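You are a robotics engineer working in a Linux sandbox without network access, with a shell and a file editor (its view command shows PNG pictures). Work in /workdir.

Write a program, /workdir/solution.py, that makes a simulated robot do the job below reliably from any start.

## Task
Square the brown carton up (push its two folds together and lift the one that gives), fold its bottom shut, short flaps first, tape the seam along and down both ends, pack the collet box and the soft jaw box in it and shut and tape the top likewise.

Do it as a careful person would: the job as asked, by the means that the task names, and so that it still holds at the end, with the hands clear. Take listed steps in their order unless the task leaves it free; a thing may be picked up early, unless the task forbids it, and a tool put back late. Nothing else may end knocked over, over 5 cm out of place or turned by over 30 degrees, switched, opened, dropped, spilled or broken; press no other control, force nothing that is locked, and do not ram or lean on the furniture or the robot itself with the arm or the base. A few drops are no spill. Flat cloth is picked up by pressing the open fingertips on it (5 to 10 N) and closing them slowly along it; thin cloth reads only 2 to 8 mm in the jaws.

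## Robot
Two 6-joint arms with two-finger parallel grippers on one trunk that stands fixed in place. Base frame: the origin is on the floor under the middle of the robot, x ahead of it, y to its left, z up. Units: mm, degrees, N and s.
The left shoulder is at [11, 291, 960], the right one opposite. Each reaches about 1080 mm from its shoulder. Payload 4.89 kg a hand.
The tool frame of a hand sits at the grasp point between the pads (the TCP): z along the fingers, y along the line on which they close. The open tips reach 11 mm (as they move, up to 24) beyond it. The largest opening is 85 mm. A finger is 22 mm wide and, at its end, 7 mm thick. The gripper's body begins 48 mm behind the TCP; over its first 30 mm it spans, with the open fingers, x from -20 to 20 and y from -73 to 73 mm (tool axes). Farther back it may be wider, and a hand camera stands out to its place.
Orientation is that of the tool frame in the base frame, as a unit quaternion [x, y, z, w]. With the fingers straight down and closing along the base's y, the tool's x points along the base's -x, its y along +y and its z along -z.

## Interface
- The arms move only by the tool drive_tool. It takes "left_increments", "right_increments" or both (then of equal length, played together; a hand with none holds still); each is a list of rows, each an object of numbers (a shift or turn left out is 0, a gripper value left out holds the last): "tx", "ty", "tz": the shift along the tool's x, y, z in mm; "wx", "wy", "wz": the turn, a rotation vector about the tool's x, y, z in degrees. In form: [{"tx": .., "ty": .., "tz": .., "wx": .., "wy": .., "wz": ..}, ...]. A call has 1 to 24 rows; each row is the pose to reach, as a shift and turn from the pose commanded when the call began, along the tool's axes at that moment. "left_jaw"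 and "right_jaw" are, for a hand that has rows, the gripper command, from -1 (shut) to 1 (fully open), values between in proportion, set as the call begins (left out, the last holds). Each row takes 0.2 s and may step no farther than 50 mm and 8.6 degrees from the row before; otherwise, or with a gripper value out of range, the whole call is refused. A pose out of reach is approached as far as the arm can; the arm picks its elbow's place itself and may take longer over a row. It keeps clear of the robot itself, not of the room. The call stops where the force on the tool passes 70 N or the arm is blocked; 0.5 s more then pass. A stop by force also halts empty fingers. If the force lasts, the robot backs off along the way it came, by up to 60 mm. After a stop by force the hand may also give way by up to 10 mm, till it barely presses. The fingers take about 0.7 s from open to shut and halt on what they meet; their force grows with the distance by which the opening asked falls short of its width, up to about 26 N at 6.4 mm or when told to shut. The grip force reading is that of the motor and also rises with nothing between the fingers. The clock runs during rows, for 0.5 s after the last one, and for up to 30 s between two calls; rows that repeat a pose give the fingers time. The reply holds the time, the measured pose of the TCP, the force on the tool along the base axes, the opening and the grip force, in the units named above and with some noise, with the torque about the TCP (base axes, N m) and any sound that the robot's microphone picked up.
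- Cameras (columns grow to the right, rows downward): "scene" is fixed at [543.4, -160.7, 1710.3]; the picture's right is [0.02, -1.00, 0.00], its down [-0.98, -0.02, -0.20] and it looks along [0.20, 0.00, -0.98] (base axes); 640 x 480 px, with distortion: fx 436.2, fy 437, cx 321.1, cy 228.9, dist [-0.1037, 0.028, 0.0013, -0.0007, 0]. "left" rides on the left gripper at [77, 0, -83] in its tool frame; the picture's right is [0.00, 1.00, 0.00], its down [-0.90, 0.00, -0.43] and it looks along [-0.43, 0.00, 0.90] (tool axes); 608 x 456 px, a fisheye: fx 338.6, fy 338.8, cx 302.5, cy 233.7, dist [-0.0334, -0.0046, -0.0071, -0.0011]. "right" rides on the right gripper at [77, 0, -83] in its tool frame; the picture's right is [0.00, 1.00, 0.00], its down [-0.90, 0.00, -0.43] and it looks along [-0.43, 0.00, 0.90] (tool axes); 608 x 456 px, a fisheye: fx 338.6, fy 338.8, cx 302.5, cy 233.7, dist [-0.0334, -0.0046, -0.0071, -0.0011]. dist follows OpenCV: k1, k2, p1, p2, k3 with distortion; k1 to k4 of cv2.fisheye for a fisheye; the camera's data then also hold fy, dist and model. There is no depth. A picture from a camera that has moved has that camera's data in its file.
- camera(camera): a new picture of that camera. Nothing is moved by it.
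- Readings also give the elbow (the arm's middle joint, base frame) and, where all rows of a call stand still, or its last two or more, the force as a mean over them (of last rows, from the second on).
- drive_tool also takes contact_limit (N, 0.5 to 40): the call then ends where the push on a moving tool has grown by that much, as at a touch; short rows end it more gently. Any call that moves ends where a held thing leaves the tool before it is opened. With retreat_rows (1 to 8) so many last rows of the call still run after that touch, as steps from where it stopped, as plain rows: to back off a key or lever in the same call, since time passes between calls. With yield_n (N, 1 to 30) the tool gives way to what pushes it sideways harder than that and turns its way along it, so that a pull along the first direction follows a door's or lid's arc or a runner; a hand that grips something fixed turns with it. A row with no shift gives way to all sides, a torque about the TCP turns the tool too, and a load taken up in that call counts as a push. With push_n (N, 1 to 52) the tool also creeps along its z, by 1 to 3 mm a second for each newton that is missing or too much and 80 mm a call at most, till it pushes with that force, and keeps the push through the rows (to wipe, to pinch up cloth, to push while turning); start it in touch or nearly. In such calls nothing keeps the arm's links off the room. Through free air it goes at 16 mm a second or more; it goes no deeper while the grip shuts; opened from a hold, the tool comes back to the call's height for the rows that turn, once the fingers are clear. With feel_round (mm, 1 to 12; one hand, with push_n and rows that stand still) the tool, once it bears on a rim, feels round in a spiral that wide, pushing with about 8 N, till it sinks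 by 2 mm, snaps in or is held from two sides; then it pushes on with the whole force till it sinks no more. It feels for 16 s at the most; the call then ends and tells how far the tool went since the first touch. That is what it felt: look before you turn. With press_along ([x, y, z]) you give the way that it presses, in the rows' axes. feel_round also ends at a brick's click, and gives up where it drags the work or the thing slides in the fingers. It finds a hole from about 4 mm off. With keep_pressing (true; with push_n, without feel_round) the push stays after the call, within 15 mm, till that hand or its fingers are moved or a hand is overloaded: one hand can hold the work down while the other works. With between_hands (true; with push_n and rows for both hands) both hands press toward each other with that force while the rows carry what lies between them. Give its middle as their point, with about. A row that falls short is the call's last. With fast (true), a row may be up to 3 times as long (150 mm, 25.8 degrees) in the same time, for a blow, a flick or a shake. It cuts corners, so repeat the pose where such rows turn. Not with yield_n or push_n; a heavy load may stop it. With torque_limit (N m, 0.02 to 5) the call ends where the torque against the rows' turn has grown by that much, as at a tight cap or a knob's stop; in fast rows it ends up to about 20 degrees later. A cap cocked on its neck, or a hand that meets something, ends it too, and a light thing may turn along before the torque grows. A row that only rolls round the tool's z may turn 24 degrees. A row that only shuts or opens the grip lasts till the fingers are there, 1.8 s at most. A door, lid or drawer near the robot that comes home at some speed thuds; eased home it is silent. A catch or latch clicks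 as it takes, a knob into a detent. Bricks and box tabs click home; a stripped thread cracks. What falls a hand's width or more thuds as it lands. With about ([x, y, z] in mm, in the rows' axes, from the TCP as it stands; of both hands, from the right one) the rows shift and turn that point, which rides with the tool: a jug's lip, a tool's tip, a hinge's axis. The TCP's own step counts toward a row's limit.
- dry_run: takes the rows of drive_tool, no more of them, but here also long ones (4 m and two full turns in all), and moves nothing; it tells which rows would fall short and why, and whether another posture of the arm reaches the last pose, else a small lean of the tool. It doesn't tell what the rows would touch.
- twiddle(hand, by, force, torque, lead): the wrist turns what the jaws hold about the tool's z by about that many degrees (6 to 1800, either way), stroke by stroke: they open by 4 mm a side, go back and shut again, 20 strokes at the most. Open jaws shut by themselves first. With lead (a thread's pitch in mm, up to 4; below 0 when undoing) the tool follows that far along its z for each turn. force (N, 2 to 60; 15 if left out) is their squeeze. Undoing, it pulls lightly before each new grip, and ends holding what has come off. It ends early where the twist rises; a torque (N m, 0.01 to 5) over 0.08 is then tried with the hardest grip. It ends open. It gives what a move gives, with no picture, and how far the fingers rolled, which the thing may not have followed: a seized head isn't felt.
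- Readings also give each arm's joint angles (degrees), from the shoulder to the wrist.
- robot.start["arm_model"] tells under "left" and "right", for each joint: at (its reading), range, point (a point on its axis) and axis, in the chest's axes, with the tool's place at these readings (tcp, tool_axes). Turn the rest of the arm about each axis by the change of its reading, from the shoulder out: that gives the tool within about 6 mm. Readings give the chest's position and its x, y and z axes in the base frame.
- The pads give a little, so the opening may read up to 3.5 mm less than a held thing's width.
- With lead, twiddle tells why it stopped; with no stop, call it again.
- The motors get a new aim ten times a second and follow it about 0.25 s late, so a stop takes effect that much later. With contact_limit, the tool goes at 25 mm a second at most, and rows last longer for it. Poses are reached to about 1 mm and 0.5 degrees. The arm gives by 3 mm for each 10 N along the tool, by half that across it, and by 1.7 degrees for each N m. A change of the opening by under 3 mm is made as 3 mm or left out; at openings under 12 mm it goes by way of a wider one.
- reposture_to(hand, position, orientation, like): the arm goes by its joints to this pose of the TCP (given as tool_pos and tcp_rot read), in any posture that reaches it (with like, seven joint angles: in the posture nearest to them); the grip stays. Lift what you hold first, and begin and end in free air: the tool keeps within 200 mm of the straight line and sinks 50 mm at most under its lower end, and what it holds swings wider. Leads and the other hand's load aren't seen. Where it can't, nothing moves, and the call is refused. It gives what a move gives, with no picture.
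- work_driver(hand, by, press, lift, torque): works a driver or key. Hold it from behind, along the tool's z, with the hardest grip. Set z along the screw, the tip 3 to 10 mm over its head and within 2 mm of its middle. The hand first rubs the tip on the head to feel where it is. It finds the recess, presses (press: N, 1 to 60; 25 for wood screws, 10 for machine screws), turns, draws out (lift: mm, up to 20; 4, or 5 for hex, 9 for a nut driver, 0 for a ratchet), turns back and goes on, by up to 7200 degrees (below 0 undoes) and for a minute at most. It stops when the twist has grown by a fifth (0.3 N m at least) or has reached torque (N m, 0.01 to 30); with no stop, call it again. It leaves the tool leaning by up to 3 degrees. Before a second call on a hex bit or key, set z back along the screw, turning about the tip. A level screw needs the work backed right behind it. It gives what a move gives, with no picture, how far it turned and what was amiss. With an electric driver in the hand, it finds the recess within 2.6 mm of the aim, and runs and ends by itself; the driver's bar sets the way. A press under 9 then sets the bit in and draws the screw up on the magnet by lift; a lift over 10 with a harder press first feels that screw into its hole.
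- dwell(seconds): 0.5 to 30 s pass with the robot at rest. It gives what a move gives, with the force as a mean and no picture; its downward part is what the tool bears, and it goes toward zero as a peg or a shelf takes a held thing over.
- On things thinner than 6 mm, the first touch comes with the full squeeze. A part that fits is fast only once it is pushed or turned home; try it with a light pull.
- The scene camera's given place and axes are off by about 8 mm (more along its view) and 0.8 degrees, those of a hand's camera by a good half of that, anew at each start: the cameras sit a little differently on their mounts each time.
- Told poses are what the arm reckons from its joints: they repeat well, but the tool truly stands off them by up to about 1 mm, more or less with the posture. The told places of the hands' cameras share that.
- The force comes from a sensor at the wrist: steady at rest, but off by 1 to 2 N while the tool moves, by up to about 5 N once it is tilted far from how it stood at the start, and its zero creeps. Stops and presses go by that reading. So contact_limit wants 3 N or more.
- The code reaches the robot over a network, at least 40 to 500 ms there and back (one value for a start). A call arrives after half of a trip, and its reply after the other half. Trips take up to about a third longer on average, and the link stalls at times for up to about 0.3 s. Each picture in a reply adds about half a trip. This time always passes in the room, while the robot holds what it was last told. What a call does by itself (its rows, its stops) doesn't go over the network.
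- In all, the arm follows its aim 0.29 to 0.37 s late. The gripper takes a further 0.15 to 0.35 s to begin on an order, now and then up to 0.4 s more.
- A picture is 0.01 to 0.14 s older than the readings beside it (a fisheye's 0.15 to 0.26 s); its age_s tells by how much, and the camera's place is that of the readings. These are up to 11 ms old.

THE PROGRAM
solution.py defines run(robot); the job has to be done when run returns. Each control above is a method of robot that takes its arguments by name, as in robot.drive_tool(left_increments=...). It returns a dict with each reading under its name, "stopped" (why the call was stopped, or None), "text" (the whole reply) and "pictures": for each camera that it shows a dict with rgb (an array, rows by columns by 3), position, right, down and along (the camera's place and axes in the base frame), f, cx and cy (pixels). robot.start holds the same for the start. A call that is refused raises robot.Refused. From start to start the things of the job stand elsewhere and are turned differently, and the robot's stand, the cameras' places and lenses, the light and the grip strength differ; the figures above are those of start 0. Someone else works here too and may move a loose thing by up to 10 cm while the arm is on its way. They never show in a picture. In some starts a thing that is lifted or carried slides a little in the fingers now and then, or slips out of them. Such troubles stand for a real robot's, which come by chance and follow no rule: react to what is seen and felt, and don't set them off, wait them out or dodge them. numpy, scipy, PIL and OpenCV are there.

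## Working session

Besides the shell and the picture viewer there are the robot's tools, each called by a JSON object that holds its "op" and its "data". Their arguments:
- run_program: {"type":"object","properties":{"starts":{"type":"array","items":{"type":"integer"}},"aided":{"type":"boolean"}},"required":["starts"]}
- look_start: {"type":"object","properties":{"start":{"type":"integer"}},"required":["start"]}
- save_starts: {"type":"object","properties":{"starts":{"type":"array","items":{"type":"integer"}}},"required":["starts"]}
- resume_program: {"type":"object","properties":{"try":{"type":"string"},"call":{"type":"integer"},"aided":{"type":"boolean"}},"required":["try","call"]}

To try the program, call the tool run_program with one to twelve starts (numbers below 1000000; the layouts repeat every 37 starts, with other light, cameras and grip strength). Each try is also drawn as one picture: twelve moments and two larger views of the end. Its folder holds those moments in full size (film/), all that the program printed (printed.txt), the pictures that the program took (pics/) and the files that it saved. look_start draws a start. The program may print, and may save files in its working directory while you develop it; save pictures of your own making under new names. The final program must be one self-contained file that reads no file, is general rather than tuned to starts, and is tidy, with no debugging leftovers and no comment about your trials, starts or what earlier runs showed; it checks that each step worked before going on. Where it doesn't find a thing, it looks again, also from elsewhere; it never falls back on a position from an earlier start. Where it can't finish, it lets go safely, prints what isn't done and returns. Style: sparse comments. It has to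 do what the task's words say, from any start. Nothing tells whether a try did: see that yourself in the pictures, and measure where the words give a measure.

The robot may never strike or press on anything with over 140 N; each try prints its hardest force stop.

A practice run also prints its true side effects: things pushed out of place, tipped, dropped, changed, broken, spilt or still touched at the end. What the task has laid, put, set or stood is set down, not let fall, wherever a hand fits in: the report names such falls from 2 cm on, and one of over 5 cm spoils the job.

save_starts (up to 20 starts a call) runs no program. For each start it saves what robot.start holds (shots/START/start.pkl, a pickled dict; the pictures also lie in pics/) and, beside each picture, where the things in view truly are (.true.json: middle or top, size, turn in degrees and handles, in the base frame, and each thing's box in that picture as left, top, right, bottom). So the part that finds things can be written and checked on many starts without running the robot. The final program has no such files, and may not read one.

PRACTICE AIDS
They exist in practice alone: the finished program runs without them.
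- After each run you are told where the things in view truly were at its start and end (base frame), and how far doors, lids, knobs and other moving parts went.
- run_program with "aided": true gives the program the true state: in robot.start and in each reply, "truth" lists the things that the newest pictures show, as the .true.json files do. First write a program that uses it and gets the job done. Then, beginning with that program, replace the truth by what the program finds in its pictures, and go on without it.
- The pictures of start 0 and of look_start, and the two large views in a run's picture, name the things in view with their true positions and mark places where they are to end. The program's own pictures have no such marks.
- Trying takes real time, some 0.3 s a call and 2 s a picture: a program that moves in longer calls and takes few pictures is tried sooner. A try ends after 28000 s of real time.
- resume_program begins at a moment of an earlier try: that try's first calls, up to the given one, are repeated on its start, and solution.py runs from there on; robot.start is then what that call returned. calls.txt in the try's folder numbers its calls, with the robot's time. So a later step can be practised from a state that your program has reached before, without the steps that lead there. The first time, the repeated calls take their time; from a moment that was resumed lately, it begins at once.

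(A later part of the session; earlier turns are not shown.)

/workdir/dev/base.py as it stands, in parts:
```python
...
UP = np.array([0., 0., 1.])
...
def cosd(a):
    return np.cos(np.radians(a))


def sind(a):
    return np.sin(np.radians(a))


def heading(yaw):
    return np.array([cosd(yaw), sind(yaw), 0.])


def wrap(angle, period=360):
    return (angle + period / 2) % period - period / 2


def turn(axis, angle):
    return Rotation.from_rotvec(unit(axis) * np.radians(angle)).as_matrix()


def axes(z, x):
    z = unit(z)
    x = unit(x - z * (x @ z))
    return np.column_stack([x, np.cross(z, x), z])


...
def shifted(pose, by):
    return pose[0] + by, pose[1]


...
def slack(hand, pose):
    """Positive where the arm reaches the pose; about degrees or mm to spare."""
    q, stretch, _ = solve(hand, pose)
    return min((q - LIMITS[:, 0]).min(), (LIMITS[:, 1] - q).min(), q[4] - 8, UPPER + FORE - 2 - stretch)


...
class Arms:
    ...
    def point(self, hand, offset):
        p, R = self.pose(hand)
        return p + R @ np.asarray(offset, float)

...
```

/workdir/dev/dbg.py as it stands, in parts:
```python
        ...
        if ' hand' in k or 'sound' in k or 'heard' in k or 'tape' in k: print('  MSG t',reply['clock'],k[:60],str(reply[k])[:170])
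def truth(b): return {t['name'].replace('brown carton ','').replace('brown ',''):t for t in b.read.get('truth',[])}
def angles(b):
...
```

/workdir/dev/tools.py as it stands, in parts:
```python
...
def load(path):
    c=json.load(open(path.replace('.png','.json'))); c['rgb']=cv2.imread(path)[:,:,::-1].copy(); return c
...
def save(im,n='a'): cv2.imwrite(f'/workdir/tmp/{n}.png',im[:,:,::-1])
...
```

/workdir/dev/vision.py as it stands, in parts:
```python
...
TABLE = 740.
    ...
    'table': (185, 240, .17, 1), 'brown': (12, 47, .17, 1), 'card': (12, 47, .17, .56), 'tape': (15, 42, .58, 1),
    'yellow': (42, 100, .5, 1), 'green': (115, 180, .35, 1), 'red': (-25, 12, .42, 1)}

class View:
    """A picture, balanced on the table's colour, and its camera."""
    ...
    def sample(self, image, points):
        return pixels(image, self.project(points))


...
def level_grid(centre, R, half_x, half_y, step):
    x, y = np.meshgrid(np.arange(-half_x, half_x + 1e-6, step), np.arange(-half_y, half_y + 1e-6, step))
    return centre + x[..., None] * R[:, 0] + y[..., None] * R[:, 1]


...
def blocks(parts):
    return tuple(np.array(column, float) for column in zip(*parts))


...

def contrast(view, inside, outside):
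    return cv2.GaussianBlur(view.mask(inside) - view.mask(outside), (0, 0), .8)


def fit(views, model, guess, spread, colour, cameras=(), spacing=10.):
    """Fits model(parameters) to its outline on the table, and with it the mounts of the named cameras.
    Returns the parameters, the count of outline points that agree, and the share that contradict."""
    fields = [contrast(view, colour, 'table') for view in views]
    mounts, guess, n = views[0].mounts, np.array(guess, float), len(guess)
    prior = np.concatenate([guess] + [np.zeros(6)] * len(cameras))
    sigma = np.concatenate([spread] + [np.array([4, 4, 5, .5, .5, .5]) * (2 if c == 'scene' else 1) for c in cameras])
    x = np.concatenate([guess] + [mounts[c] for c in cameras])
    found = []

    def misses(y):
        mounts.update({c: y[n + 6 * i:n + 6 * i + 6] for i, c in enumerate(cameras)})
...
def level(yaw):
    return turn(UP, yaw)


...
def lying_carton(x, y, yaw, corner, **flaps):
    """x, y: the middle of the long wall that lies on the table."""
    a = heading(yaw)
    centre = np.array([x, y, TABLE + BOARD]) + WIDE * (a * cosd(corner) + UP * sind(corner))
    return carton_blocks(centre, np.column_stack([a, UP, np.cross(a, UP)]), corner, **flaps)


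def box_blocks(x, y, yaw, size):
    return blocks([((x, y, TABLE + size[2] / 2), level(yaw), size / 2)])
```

```bash
cd /workdir/dev; cat > find.py <<'E'


# ---------------------------------------------------------------- finding things

CELL = 4.


def overhead(height):
    return level_grid(np.array([760., -40., TABLE + height]), np.eye(3), 680, 760, CELL)


def patches(mask, grid, close, shrink):
    """Outlines in base x, y of the patches of an overhead mask, the largest first."""
    mask = mask.astype(np.uint8)
    for kind, size in ((cv2.MORPH_CLOSE, close), (cv2.MORPH_OPEN, shrink)):
        mask = cv2.morphologyEx(mask, kind, cv2.getStructuringElement(cv2.MORPH_ELLIPSE, (size, size)))
    outlines = [np.float32(c[:, 0] * CELL + grid[0, 0, :2])
                for c in cv2.findContours(mask, cv2.RETR_EXTERNAL, cv2.CHAIN_APPROX_NONE)[0]]
    return sorted(outlines, key=cv2.contourArea, reverse=True)


def rectangles(view, colour, height, least_area):
    """x, y, yaw of the long side, length and width of each patch of a colour."""
    grid = overhead(height)
    for patch in patches(view.sample(view.mask(colour), grid) > .5, grid, 3, 3)[:4]:
        if cv2.contourArea(patch) > least_area:
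            (x, y), (length, width), yaw = cv2.minAreaRect(patch)
            yield (x, y, yaw, length, width) if length > width else (x, y, yaw + 90, width, length)


def flat_carton(p):
    return lying_carton(*p, 2.)


def slot_darkness(view, x, y, yaw):
    """How plainly the slots between the upper flaps show where this pose has them."""
    grid = level_grid(np.array([x, y, TABLE + 12]) + heading(yaw) * 40, level(yaw), 14, 110, 2)
    grid = grid[np.abs(np.arange(-110, 111, 2)) > 60]
    value = view.sample(view.hsv[..., 2], grid)
    return np.mean(np.median(value, axis=1) - value[:, 3:-3].min(1))


def find_flat(view):
    for x, y, yaw, _, _ in rectangles(view, 'card', 10, 35000):
        start = np.array([x, y]) - heading(yaw)[:2] * WIDE
        (x, y, yaw), agree, against = fit([view], flat_carton, [*start, yaw], [50, 50, 20], 'brown')
        flipped = (*(np.array([x, y]) + heading(yaw)[:2] * 2 * WIDE), yaw + 180)
        guess = max((x, y, yaw), flipped, key=lambda p: slot_darkness(view, *p))
        pose, agree, against = fit([view], flat_carton, guess, [50, 50, 20], 'brown')
        if agree > 30 and against < .45:
            return np.array([*pose[:2], wrap(pose[2])])


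def find_box(view, name):
    """x, y, yaw and the size as it lies."""
    colour, size = BOXES[name]
    for x, y, yaw, _, _ in rectangles(view, colour, 25, 1500):
        fits = [(fit([view], lambda p: box_blocks(*p, s), [x, y, yaw], [50, 50, 20], colour, spacing=5.), s)
                for s in (size, size[[0, 2, 1]])]
        (pose, agree, against), lying = max(fits, key=lambda f: f[0][1] * (1 - f[0][2]) * (1.15 if f[1] is size else 1))
        if agree > 28 and against < .2:
            return pose, lying


def find_table(view):
    """The outlines of the table top and of the leaflet that stands on it."""
    grid = overhead(0)
    rgb, (_, saturation, value) = view.sample(view.rgb, grid), cv2.split(view.sample(view.hsv, grid))
    top = patches(np.abs(rgb - TABLE_COLOUR / 255).max(-1) < .15, grid, 3, 9)
    if top and cv2.contourArea(top[0]) > 1.5e5:
        table = cv2.convexHull(top[0])
        within = cv2.fillConvexPoly(np.zeros(value.shape, np.uint8), np.int32((table - grid[0, 0, :2]) / CELL), 1)
        white = patches((saturation < .2) & (value > .6) & (within > 0), grid, 5, 3)
        return table, cv2.convexHull(white[0]) if white else None


def inside(outline_xy, point):
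    """How far a point lies inside an outline; negative outside."""
    return cv2.pointPolygonTest(outline_xy, (float(point[0]), float(point[1])), True)
E
cat > t.py <<'E'
for f in ('tools','vision','find'): exec(open(f'/workdir/dev/{f}.py').read())
L=pickle.load(open('/workdir/tmp/layouts.pkl','rb'))
ims=[]
for n in range(37):
    M={c:np.zeros(6) for c in ('scene','left','right')}
    V=View('scene',load(f'/workdir/shots/{n}/pics/000_scene.png'),M)
    out=[]
    p=find_flat(V); t=L[n].get('brown carton')
    out.append(None if p is None else '?' if t is None else (round(np.linalg.norm(p[:2]-t[0][:2])),round(wrap(p[2]-t[1]))))
    for k in BOXES:
        r=find_box(V,k); t=L[n].get(k)
        out.append(None if r is None else '?' if t is None else (round(np.linalg.norm(r[0][:2]-t[0][:2])),round(wrap(r[0][2]-t[1],180)),int(r[1][2])))
    print(n,out,end='; ')
    g=overhead(0); im=np.uint8(np.clip(V.sample(V.rgb,g),0,1)*255); T=find_table(V)
    if T is not None:
        for o,c in zip(T,((255,255,0),(255,0,0))):
            if o is not None: cv2.polylines(im,[np.int32((o-g[0,0,:2])/CELL)],True,c,2)
    im=cv2.resize(np.ascontiguousarray(im[::-1]),(205,229),interpolation=cv2.INTER_AREA); cv2.putText(im,str(n),(3,14),0,.5,(0,255,255),2); ims.append(im)
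while len(ims)%8: ims.append(ims[0]*0)
save(np.vstack([np.hstack(ims[i:i+8]) for i in range(0,len(ims),8)]))
E
time python3 t.py
```

```text
0 [(6, 0), (6, 0, 36), (6, 0, 40)]; 1 [(9, 0), (8, 0, 36), (8, 1, 40)]; 2 [(5, -1), (10, 0, 36), (10, 0, 40)]; 3 [(11, -1), (13, -1, 36), (12, 0, 40)]; 4 [(8, -1), (10, -1, 36), (9, 0, 40)]; 5 [(18, -1), (21, 0, 36), (21, 0, 40)]; 6 [(17, 0), (15, 0, 36), (15, 1, 40)]; 7 [(19, -1), (17, -1, 36), (15, 0, 40)]; 8 [(10, 0), (12, 0, 36), (12, 0, 40)]; 9 [(19, 0), (14, -1, 36), (17, 0, 40)]; 10 ['?', (17, -2, 36), (17, -1, 40)]; 11 [(6, 0), (4, -1, 36), None]; 12 [(7, 0), (10, 1, 36), (9, 1, 40)]; 13 [(15, 0), (16, 1, 36), (15, 0, 40)]; 14 [(12, 0), (8, 0, 36), (8, 1, 40)]; 15 [(16, 0), (15, 0, 36), (15, 0, 40)]; 16 [(9, 0), (16, 0, 36), (15, -1, 40)]; 17 [(9, 0), (9, 0, 36), (11, 0, 40)]; 18 [(23, 0), (13, -1, 36), (13, 0, 40)]; 19 [(16, 1), (19, 1, 36), (16, 1, 40)]; 20 [(14, 1), (11, 2, 36), (15, 1, 40)]; 21 [(5, 0), (6, -2, 36), (7, 0, 40)]; 22 [(10, 0), (6, -3, 36), (14, -3, 40)]; 23 [(12, 0), (9, 0, 36), (8, -1, 40)]; 24 [(16, 0), (15, 0, 36), (15, 1, 40)]; 25 [(9, 0), (11, -1, 36), (13, -1, 40)]; 26 [(18, 0), (16, 0, 36), (19, 0, 40)]; 27 [(7, 1), (7, 1, 36), (10, 1, 40)]; 28 [(14, 0), (14, 0, 36), (14, 0, 40)]; 29 [(9, 0), (9, 2, 36), (9, 0, 40)]; 30 [(12, 0), (15, -1, 36), (14, 0, 40)]; 31 [(18, -1), (19, -1, 36), (19, -1, 40)]; 32 [(21, 0), (21, 0, 36), (24, 0, 40)]; 33 [(8, 0), (8, 1, 36), (9, 0, 40)]; 34 [(4, 0), (6, 0, 36), (5, 1, 40)]; 35 [(19, -1), (20, 1, 36), (18, 0, 40)]; 36 [(4, 0), (4, -1, 36), (7, 1, 40)]; 
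real	0m28.683s
user	0m28.736s
sys	0m0.476s
```

View /workdir/tmp/a.png

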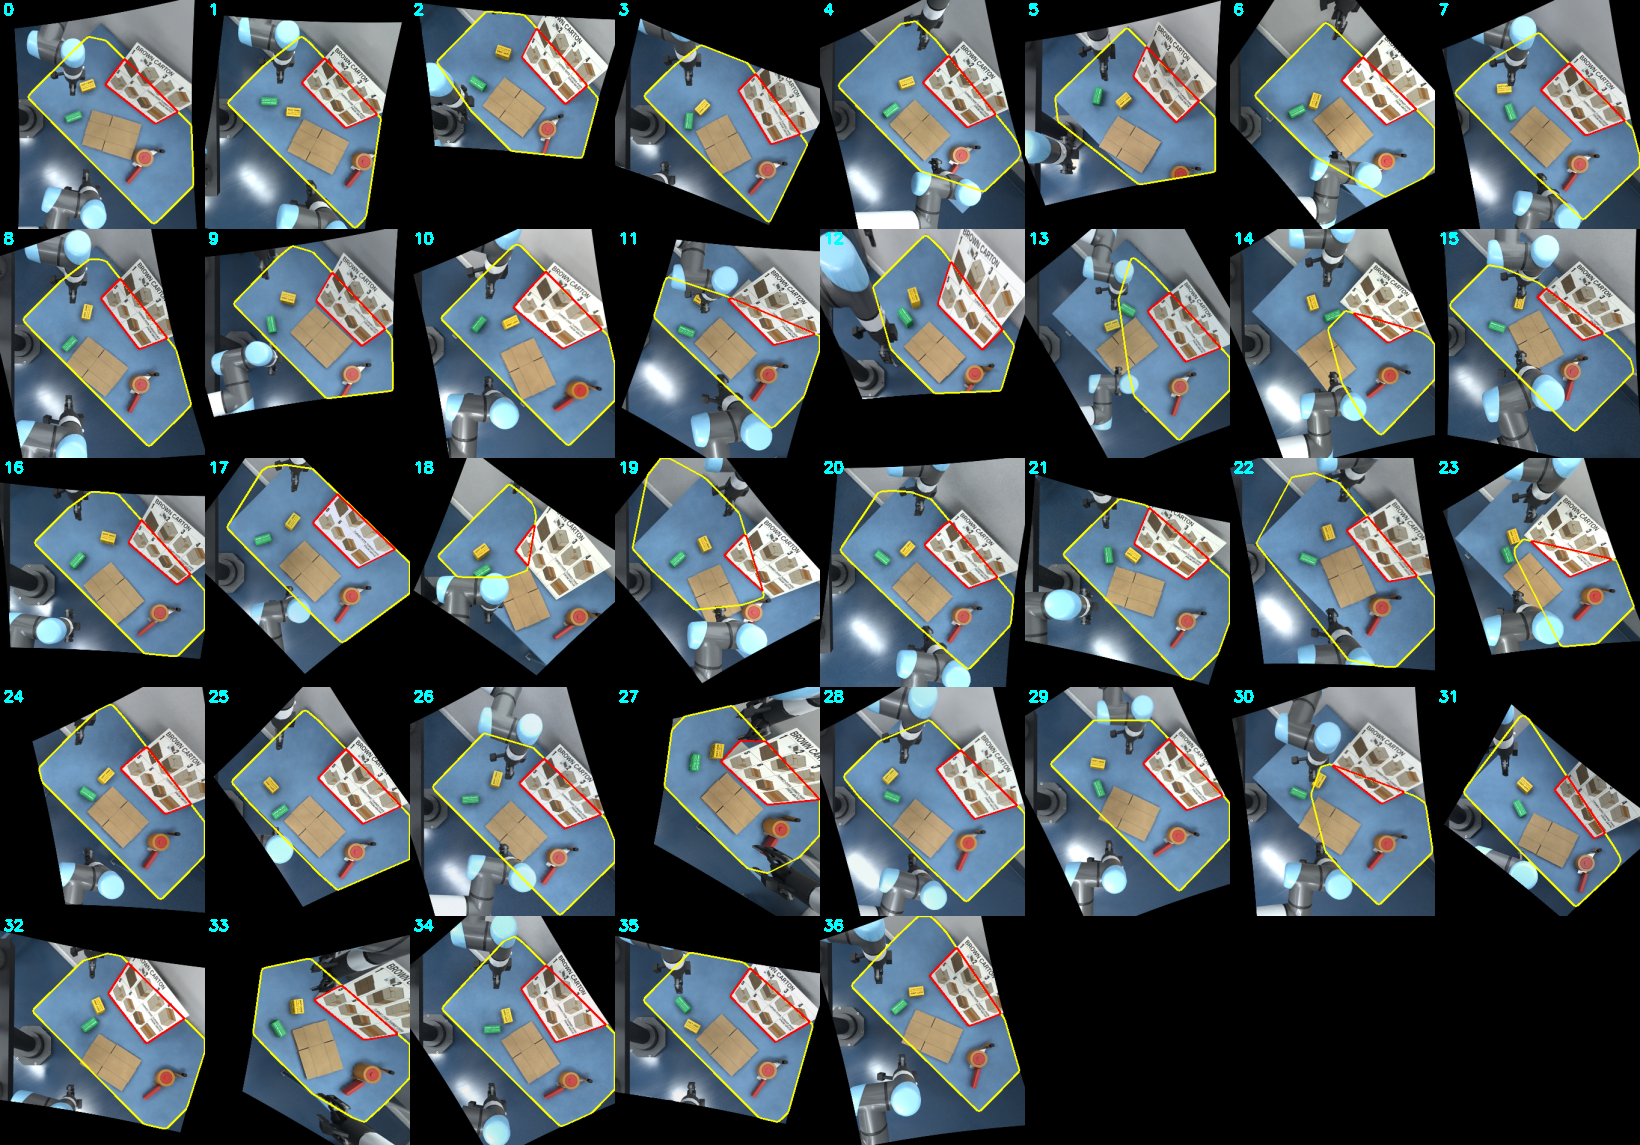

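```bash
cd /workdir/dev; python3 - <<'E'
s=open('find.py').read()
a=s.index("def find_table"); b=s.index("def inside")
s=s[:a]+'''def find_table(view):
    """The outlines of the table top and of the leaflet that stands on it."""
    grid = overhead(0)
    _, saturation, value = cv2.split(view.sample(view.hsv, grid))
    blue = (view.sample(view.mask('table'), grid) > .5) & (np.abs(saturation - .43) < .11) & (np.abs(value - .67) < .15)
    top = patches(blue | (view.sample(view.mask('brown'), grid) > .5), grid, 3, 9)
    if top and cv2.contourArea(top[0]) > 1.5e5:
        table = cv2.convexHull(np.vstack(patches(blue & filled(top[0], grid), grid, 1, 9)))
        white = patches((saturation < .2) & (value > .6) & filled(table, grid), grid, 5, 3)
        return table, cv2.convexHull(white[0]) if white else None


def filled(outline_xy, grid):
    return cv2.fillPoly(np.zeros(grid.shape[:2], np.uint8), [np.int32((outline_xy - grid[0, 0, :2]) / CELL)], 1) > 0


'''+s[b:]
open('find.py','w').write(s)
s=open('t.py').read()
a=s.index("    out=[]"); b=s.index("    g=overhead")
s=s[:a]+s[b:]
s=s.replace("range(37)","range(40)").replace("load(f'/workdir/shots/{n}/pics/000_scene.png')","load(f'/workdir/shots/{n}/pics/000_scene.png') if n<37 else pickle.load(open(f'/workdir/runs/026_start{(13,27,5)[n-37]}/k000_scene.pkl','rb'))['pic']").replace("(205,229)","(150,168)").replace("%8","%10").replace("i+8","i+10").replace(",8)]",",10)]")
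open('t.py','w').write(s)
E
python3 t.py
```

```text
(no output)
```

View /workdir/tmp/a.png

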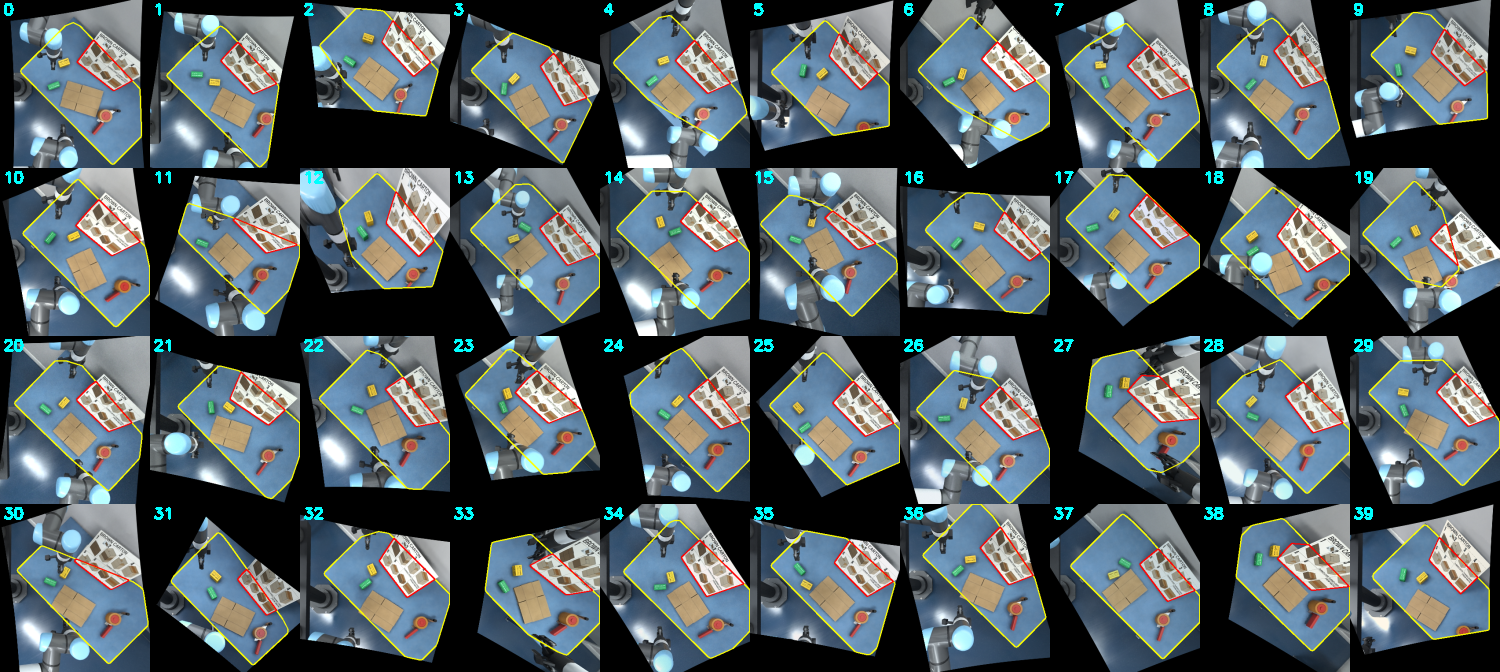

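```bash
cd /workdir/dev; cat > t.py <<'E'
for f in ('tools','vision','find'): exec(open(f'/workdir/dev/{f}.py').read())
n=7
K=[(f,pickle.load(open(f,'rb'))) for f in sorted(glob.glob(f'/workdir/runs/026_start{n}/k*'))]
M={c:np.zeros(6) for c in ('scene','left','right')}
V=[View('scene' if 'scene' in f else 'right' if 'right' in f else 'left',k['pic'],M) for f,k in K]
fit([V[i] for i in (0,1,2,3,6,7,8)],flat_carton,[735,-122,-43],[50,50,20],'brown',cameras=('scene','left','right'))
ex=heading(55); R=np.column_stack([ex,np.cross(ex,UP),-UP])
ims=[]
for i in (0,7):
    im=np.uint8(np.clip(V[i].sample(V[i].rgb,level_grid(np.array([1004,-376,795.]),R,200,110,.45)),0,1)*255)
    ims.append(grid(im,400,220,.45))
c=load(sorted(glob.glob('/workdir/runs/020_start17/pics/*right.png'))[-1])
c2=load(sorted(glob.glob('/workdir/runs/023_start17/pics/*right.png'))[0])
r=np.vstack([cv2.resize(x['rgb'],(652,ims[0].shape[0])) for x in (c,c2)])
save(np.hstack([np.vstack(ims),r]))
E
python3 t.py
```

```text
(no output)
```

View /workdir/tmp/a.png

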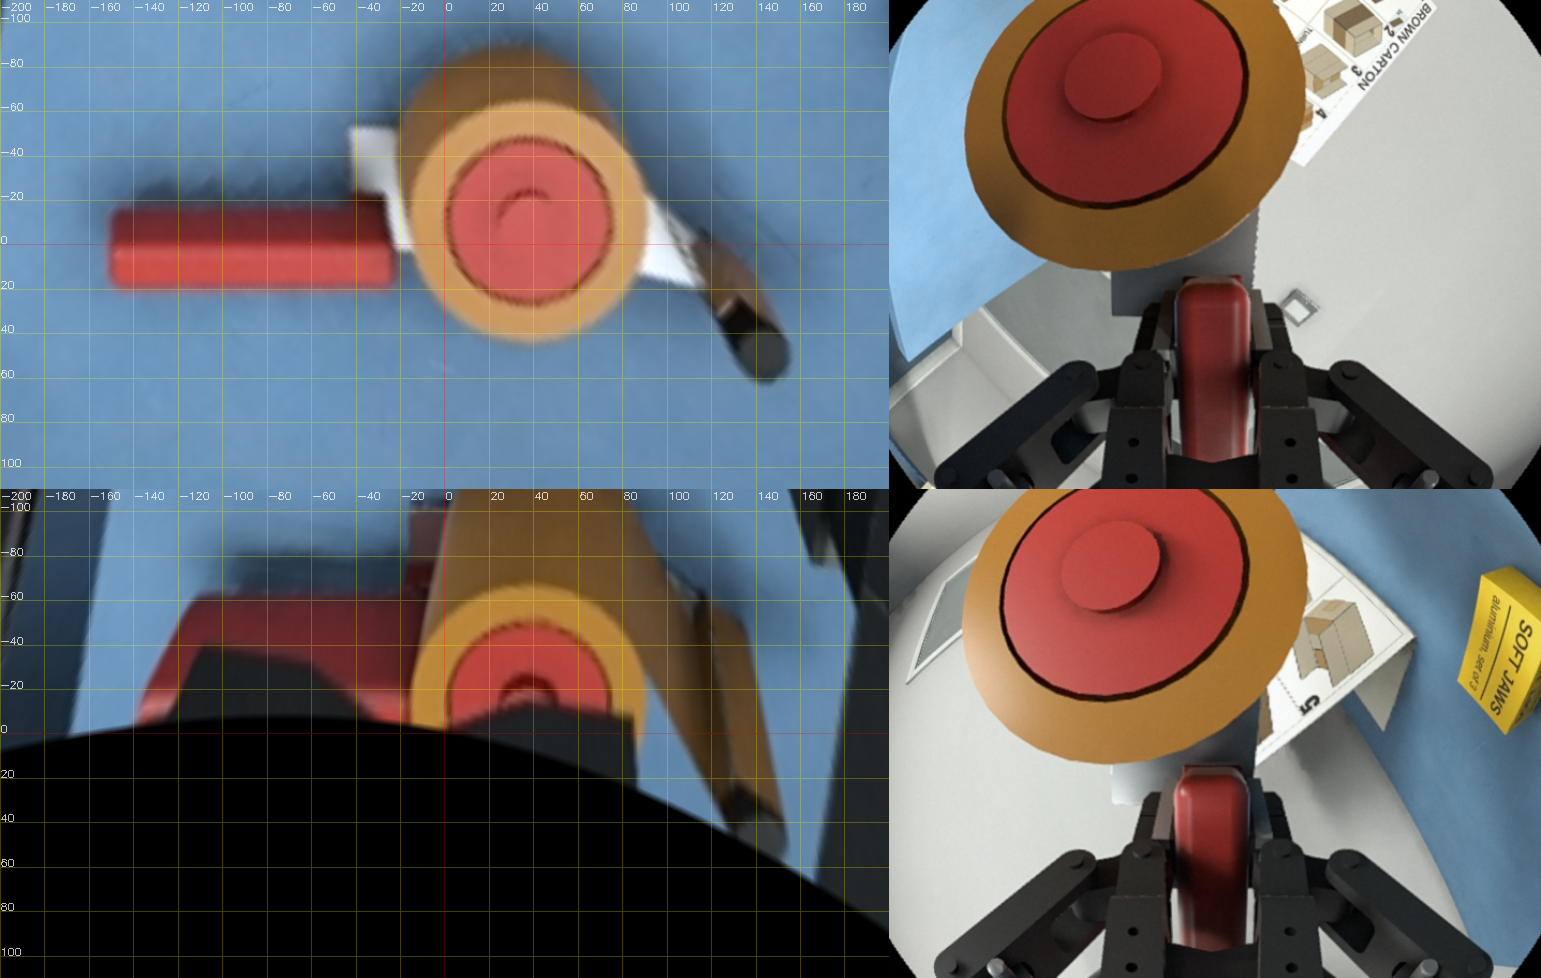

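```bash
cd /workdir/dev; python3 - <<'E'
s=open('vision.py').read()
s=s.replace("'red': (-25, 12, .42, 1)}","'red': (-25, 12, .35, 1),\n    'warm': (-25, 47, .25, 1)}")
s=s.replace('''def contrast(view, inside, outside):
    return cv2.GaussianBlur(view.mask(inside) - view.mask(outside), (0, 0), .8)


def fit(views, model, guess, spread, colour, cameras=(), spacing=10.):''','''def contrast(view, colour, ground):
    thing = view.mask(colour)
    return cv2.GaussianBlur(thing - (view.mask(ground) if ground else 1 - thing), (0, 0), .8)


def fit(views, model, guess, spread, colour, ground='table', cameras=(), spacing=10.):''').replace("contrast(view, colour, 'table') for","contrast(view, colour, ground) for")
s+='''

# The gun's frame: x from the handle to the nose, z along the roller, down as it lies.
HUB, ROLLER = np.array([38., -11., -24.]), np.array([141., 53., 0.])
HUB_RADIUS, ROLL_RADIUS, GUN_MIDDLE = 37., 53., 29.


def disc(pose, centre, radius, half_thickness):
    p, R = pose
    return [(p + R @ centre, R @ level(k), (radius, radius * np.tan(np.radians(7.5)), half_thickness))
            for k in range(0, 180, 15)]


def lying_gun(x, y, yaw):
    ahead = heading(yaw)
    return np.array([x, y, TABLE + GUN_MIDDLE]), np.column_stack([ahead, np.cross(ahead, UP), -UP])


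def gun_blocks(pose):
    p, R = pose
    return blocks(disc(pose, HUB * [1, 1, 0], ROLL_RADIUS, 24.) + [(p + R @ [-88, 18, 0], R, (62, 10, 15))])
'''
open('vision.py','w').write(s)
s=open('find.py').read()
s=s.replace("def find_table",'''def find_gun(view):
    red = list(rectangles(view, 'red', 45, 1800))
    for hub, handle in ((a, b) for a in red for b in red if a[3] < 1.5 * a[4] and b[3] > 1.5 * b[4]):
        way = np.subtract(hub[:2], handle[:2])
        if 90 < np.linalg.norm(way) < 170:
            yaw = np.degrees(np.arctan2(way[1], way[0])) - 13
            guess = np.array(hub[:2]) - (lying_gun(0, 0, yaw)[1] @ HUB)[:2]
            pose, agree, against = fit([view], lambda p: gun_blocks(lying_gun(*p)), [*guess, yaw], [50, 50, 20], 'warm')
            if agree > 18 and against < .3:
                return pose


def find_table''')
open('find.py','w').write(s)
E
cat > t.py <<'E'
for f in ('tools','vision','find'): exec(open(f'/workdir/dev/{f}.py').read())
L=pickle.load(open('/workdir/tmp/layouts.pkl','rb'))
def compose(A,B): return A[0]+A[1]@B[0],A[1]@B[1]
def grip(beta,roll,x=-43):
    ex,ey,n=np.eye(3); return np.array([x,18.,2.]),turn(ex,roll)@axes(n*cosd(beta)+ex*sind(beta),ex)
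G={13:(1071,-372,72),27:(1097,-246,57),5:(1064,-456,47)}
for n in range(37):
    M={c:np.zeros(6) for c in ('scene','left','right')}
    V=View('scene',load(f'/workdir/shots/{n}/pics/000_scene.png'),M)
    p=find_gun(V); f=find_flat(V); t=L[n].get('brown carton')
    if p is not None and t: p[:2]+=np.array(t[0][:2])-f[:2]
    if n in G or 'red tape gun' in L[n]: print('   true',G.get(n,L[n].get('red tape gun')),p)
    if p is None and n in G: p=G[n]
    if p is None: print(n,None,end='; '); continue
    L[n]['gun']=p
    s=[round(min(slack('right',shifted(compose(lying_gun(*p),grip(b,r)),UP*z)) for z in (0,60))) for b,r in ((25,0),(32,0),(40,0),(40,10),(40,-10))]
    if s[0]<15: print(n,np.round(p),s)
pickle.dump(L,open('/workdir/tmp/layouts.pkl','wb'))
E
python3 t.py
```

```text
1 [1077. -381.   50.] [-21, -6, 7, -16, 28]
3 [1044. -442.   47.] [11, 26, 34, 15, 39]
   true ([969.0, -341.0, 769.0], 55.0) None
4 None;    true (1064, -456, 47) None
5 [1064 -456   47] [-11, 3, 17, -8, 34]
6 None;    true ([1004.0, -376.0, 769.0], 55.0) [1004.2 -382.9   53.9]
10 [1140. -374.   34.] [-54, -35, -19, -35, -6]
11 [1045. -271.   54.] [5, 20, 32, 12, 38]
12 None;    true (1071, -372, 72) [1073.  -373.9   70.5]
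13 [1073. -374.   71.] [-66, -59, -52, -86, -22]
14 [1075. -278.   39.] [4, 23, 34, 24, 37]
16 [1110. -343.   40.] [-32, -14, 1, -16, 17]
18 [1118. -364.   35.] [-33, -14, 1, -14, 15]
   true ([953.0, -328.0, 769.0], 67.0) None
19 None;    true ([1004.0, -376.0, 769.0], 55.0) [1001.1 -367.6   55. ]
21 [1115. -397.   53.] [-68, -54, -42, -67, -20]
22 [1036. -296.   60.] [2, 15, 28, 1, 38]
23 [1089. -234.   45.] [-23, -5, 10, -7, 25]
24 [1110. -342.   54.] [-62, -48, -35, -59, -13]
25 [1040. -417.   54.] [4, 17, 29, 2, 38]
   true (1097, -246, 57) None
27 [1097 -246   57] [-54, -39, -26, -49, -6]
28 [1020. -360.   64.] [4, 14, 24, -7, 39]
30 [1059. -353.   50.] [-1, 14, 28, 6, 37]
31 [1056. -505.   72.] [-76, -74, -72, -108, -38]
32 [1137. -363.   37.] [-55, -37, -21, -38, -7]
33 [1084. -348.   35.] [3, 22, 34, 22, 37]
34 [1087. -386.   28.] [9, 29, 29, 27, 32]
35 [1042. -342.   54.] [7, 22, 33, 10, 39]
36 [1104. -263.   74.] [-102, -94, -86, -118, -57]
```

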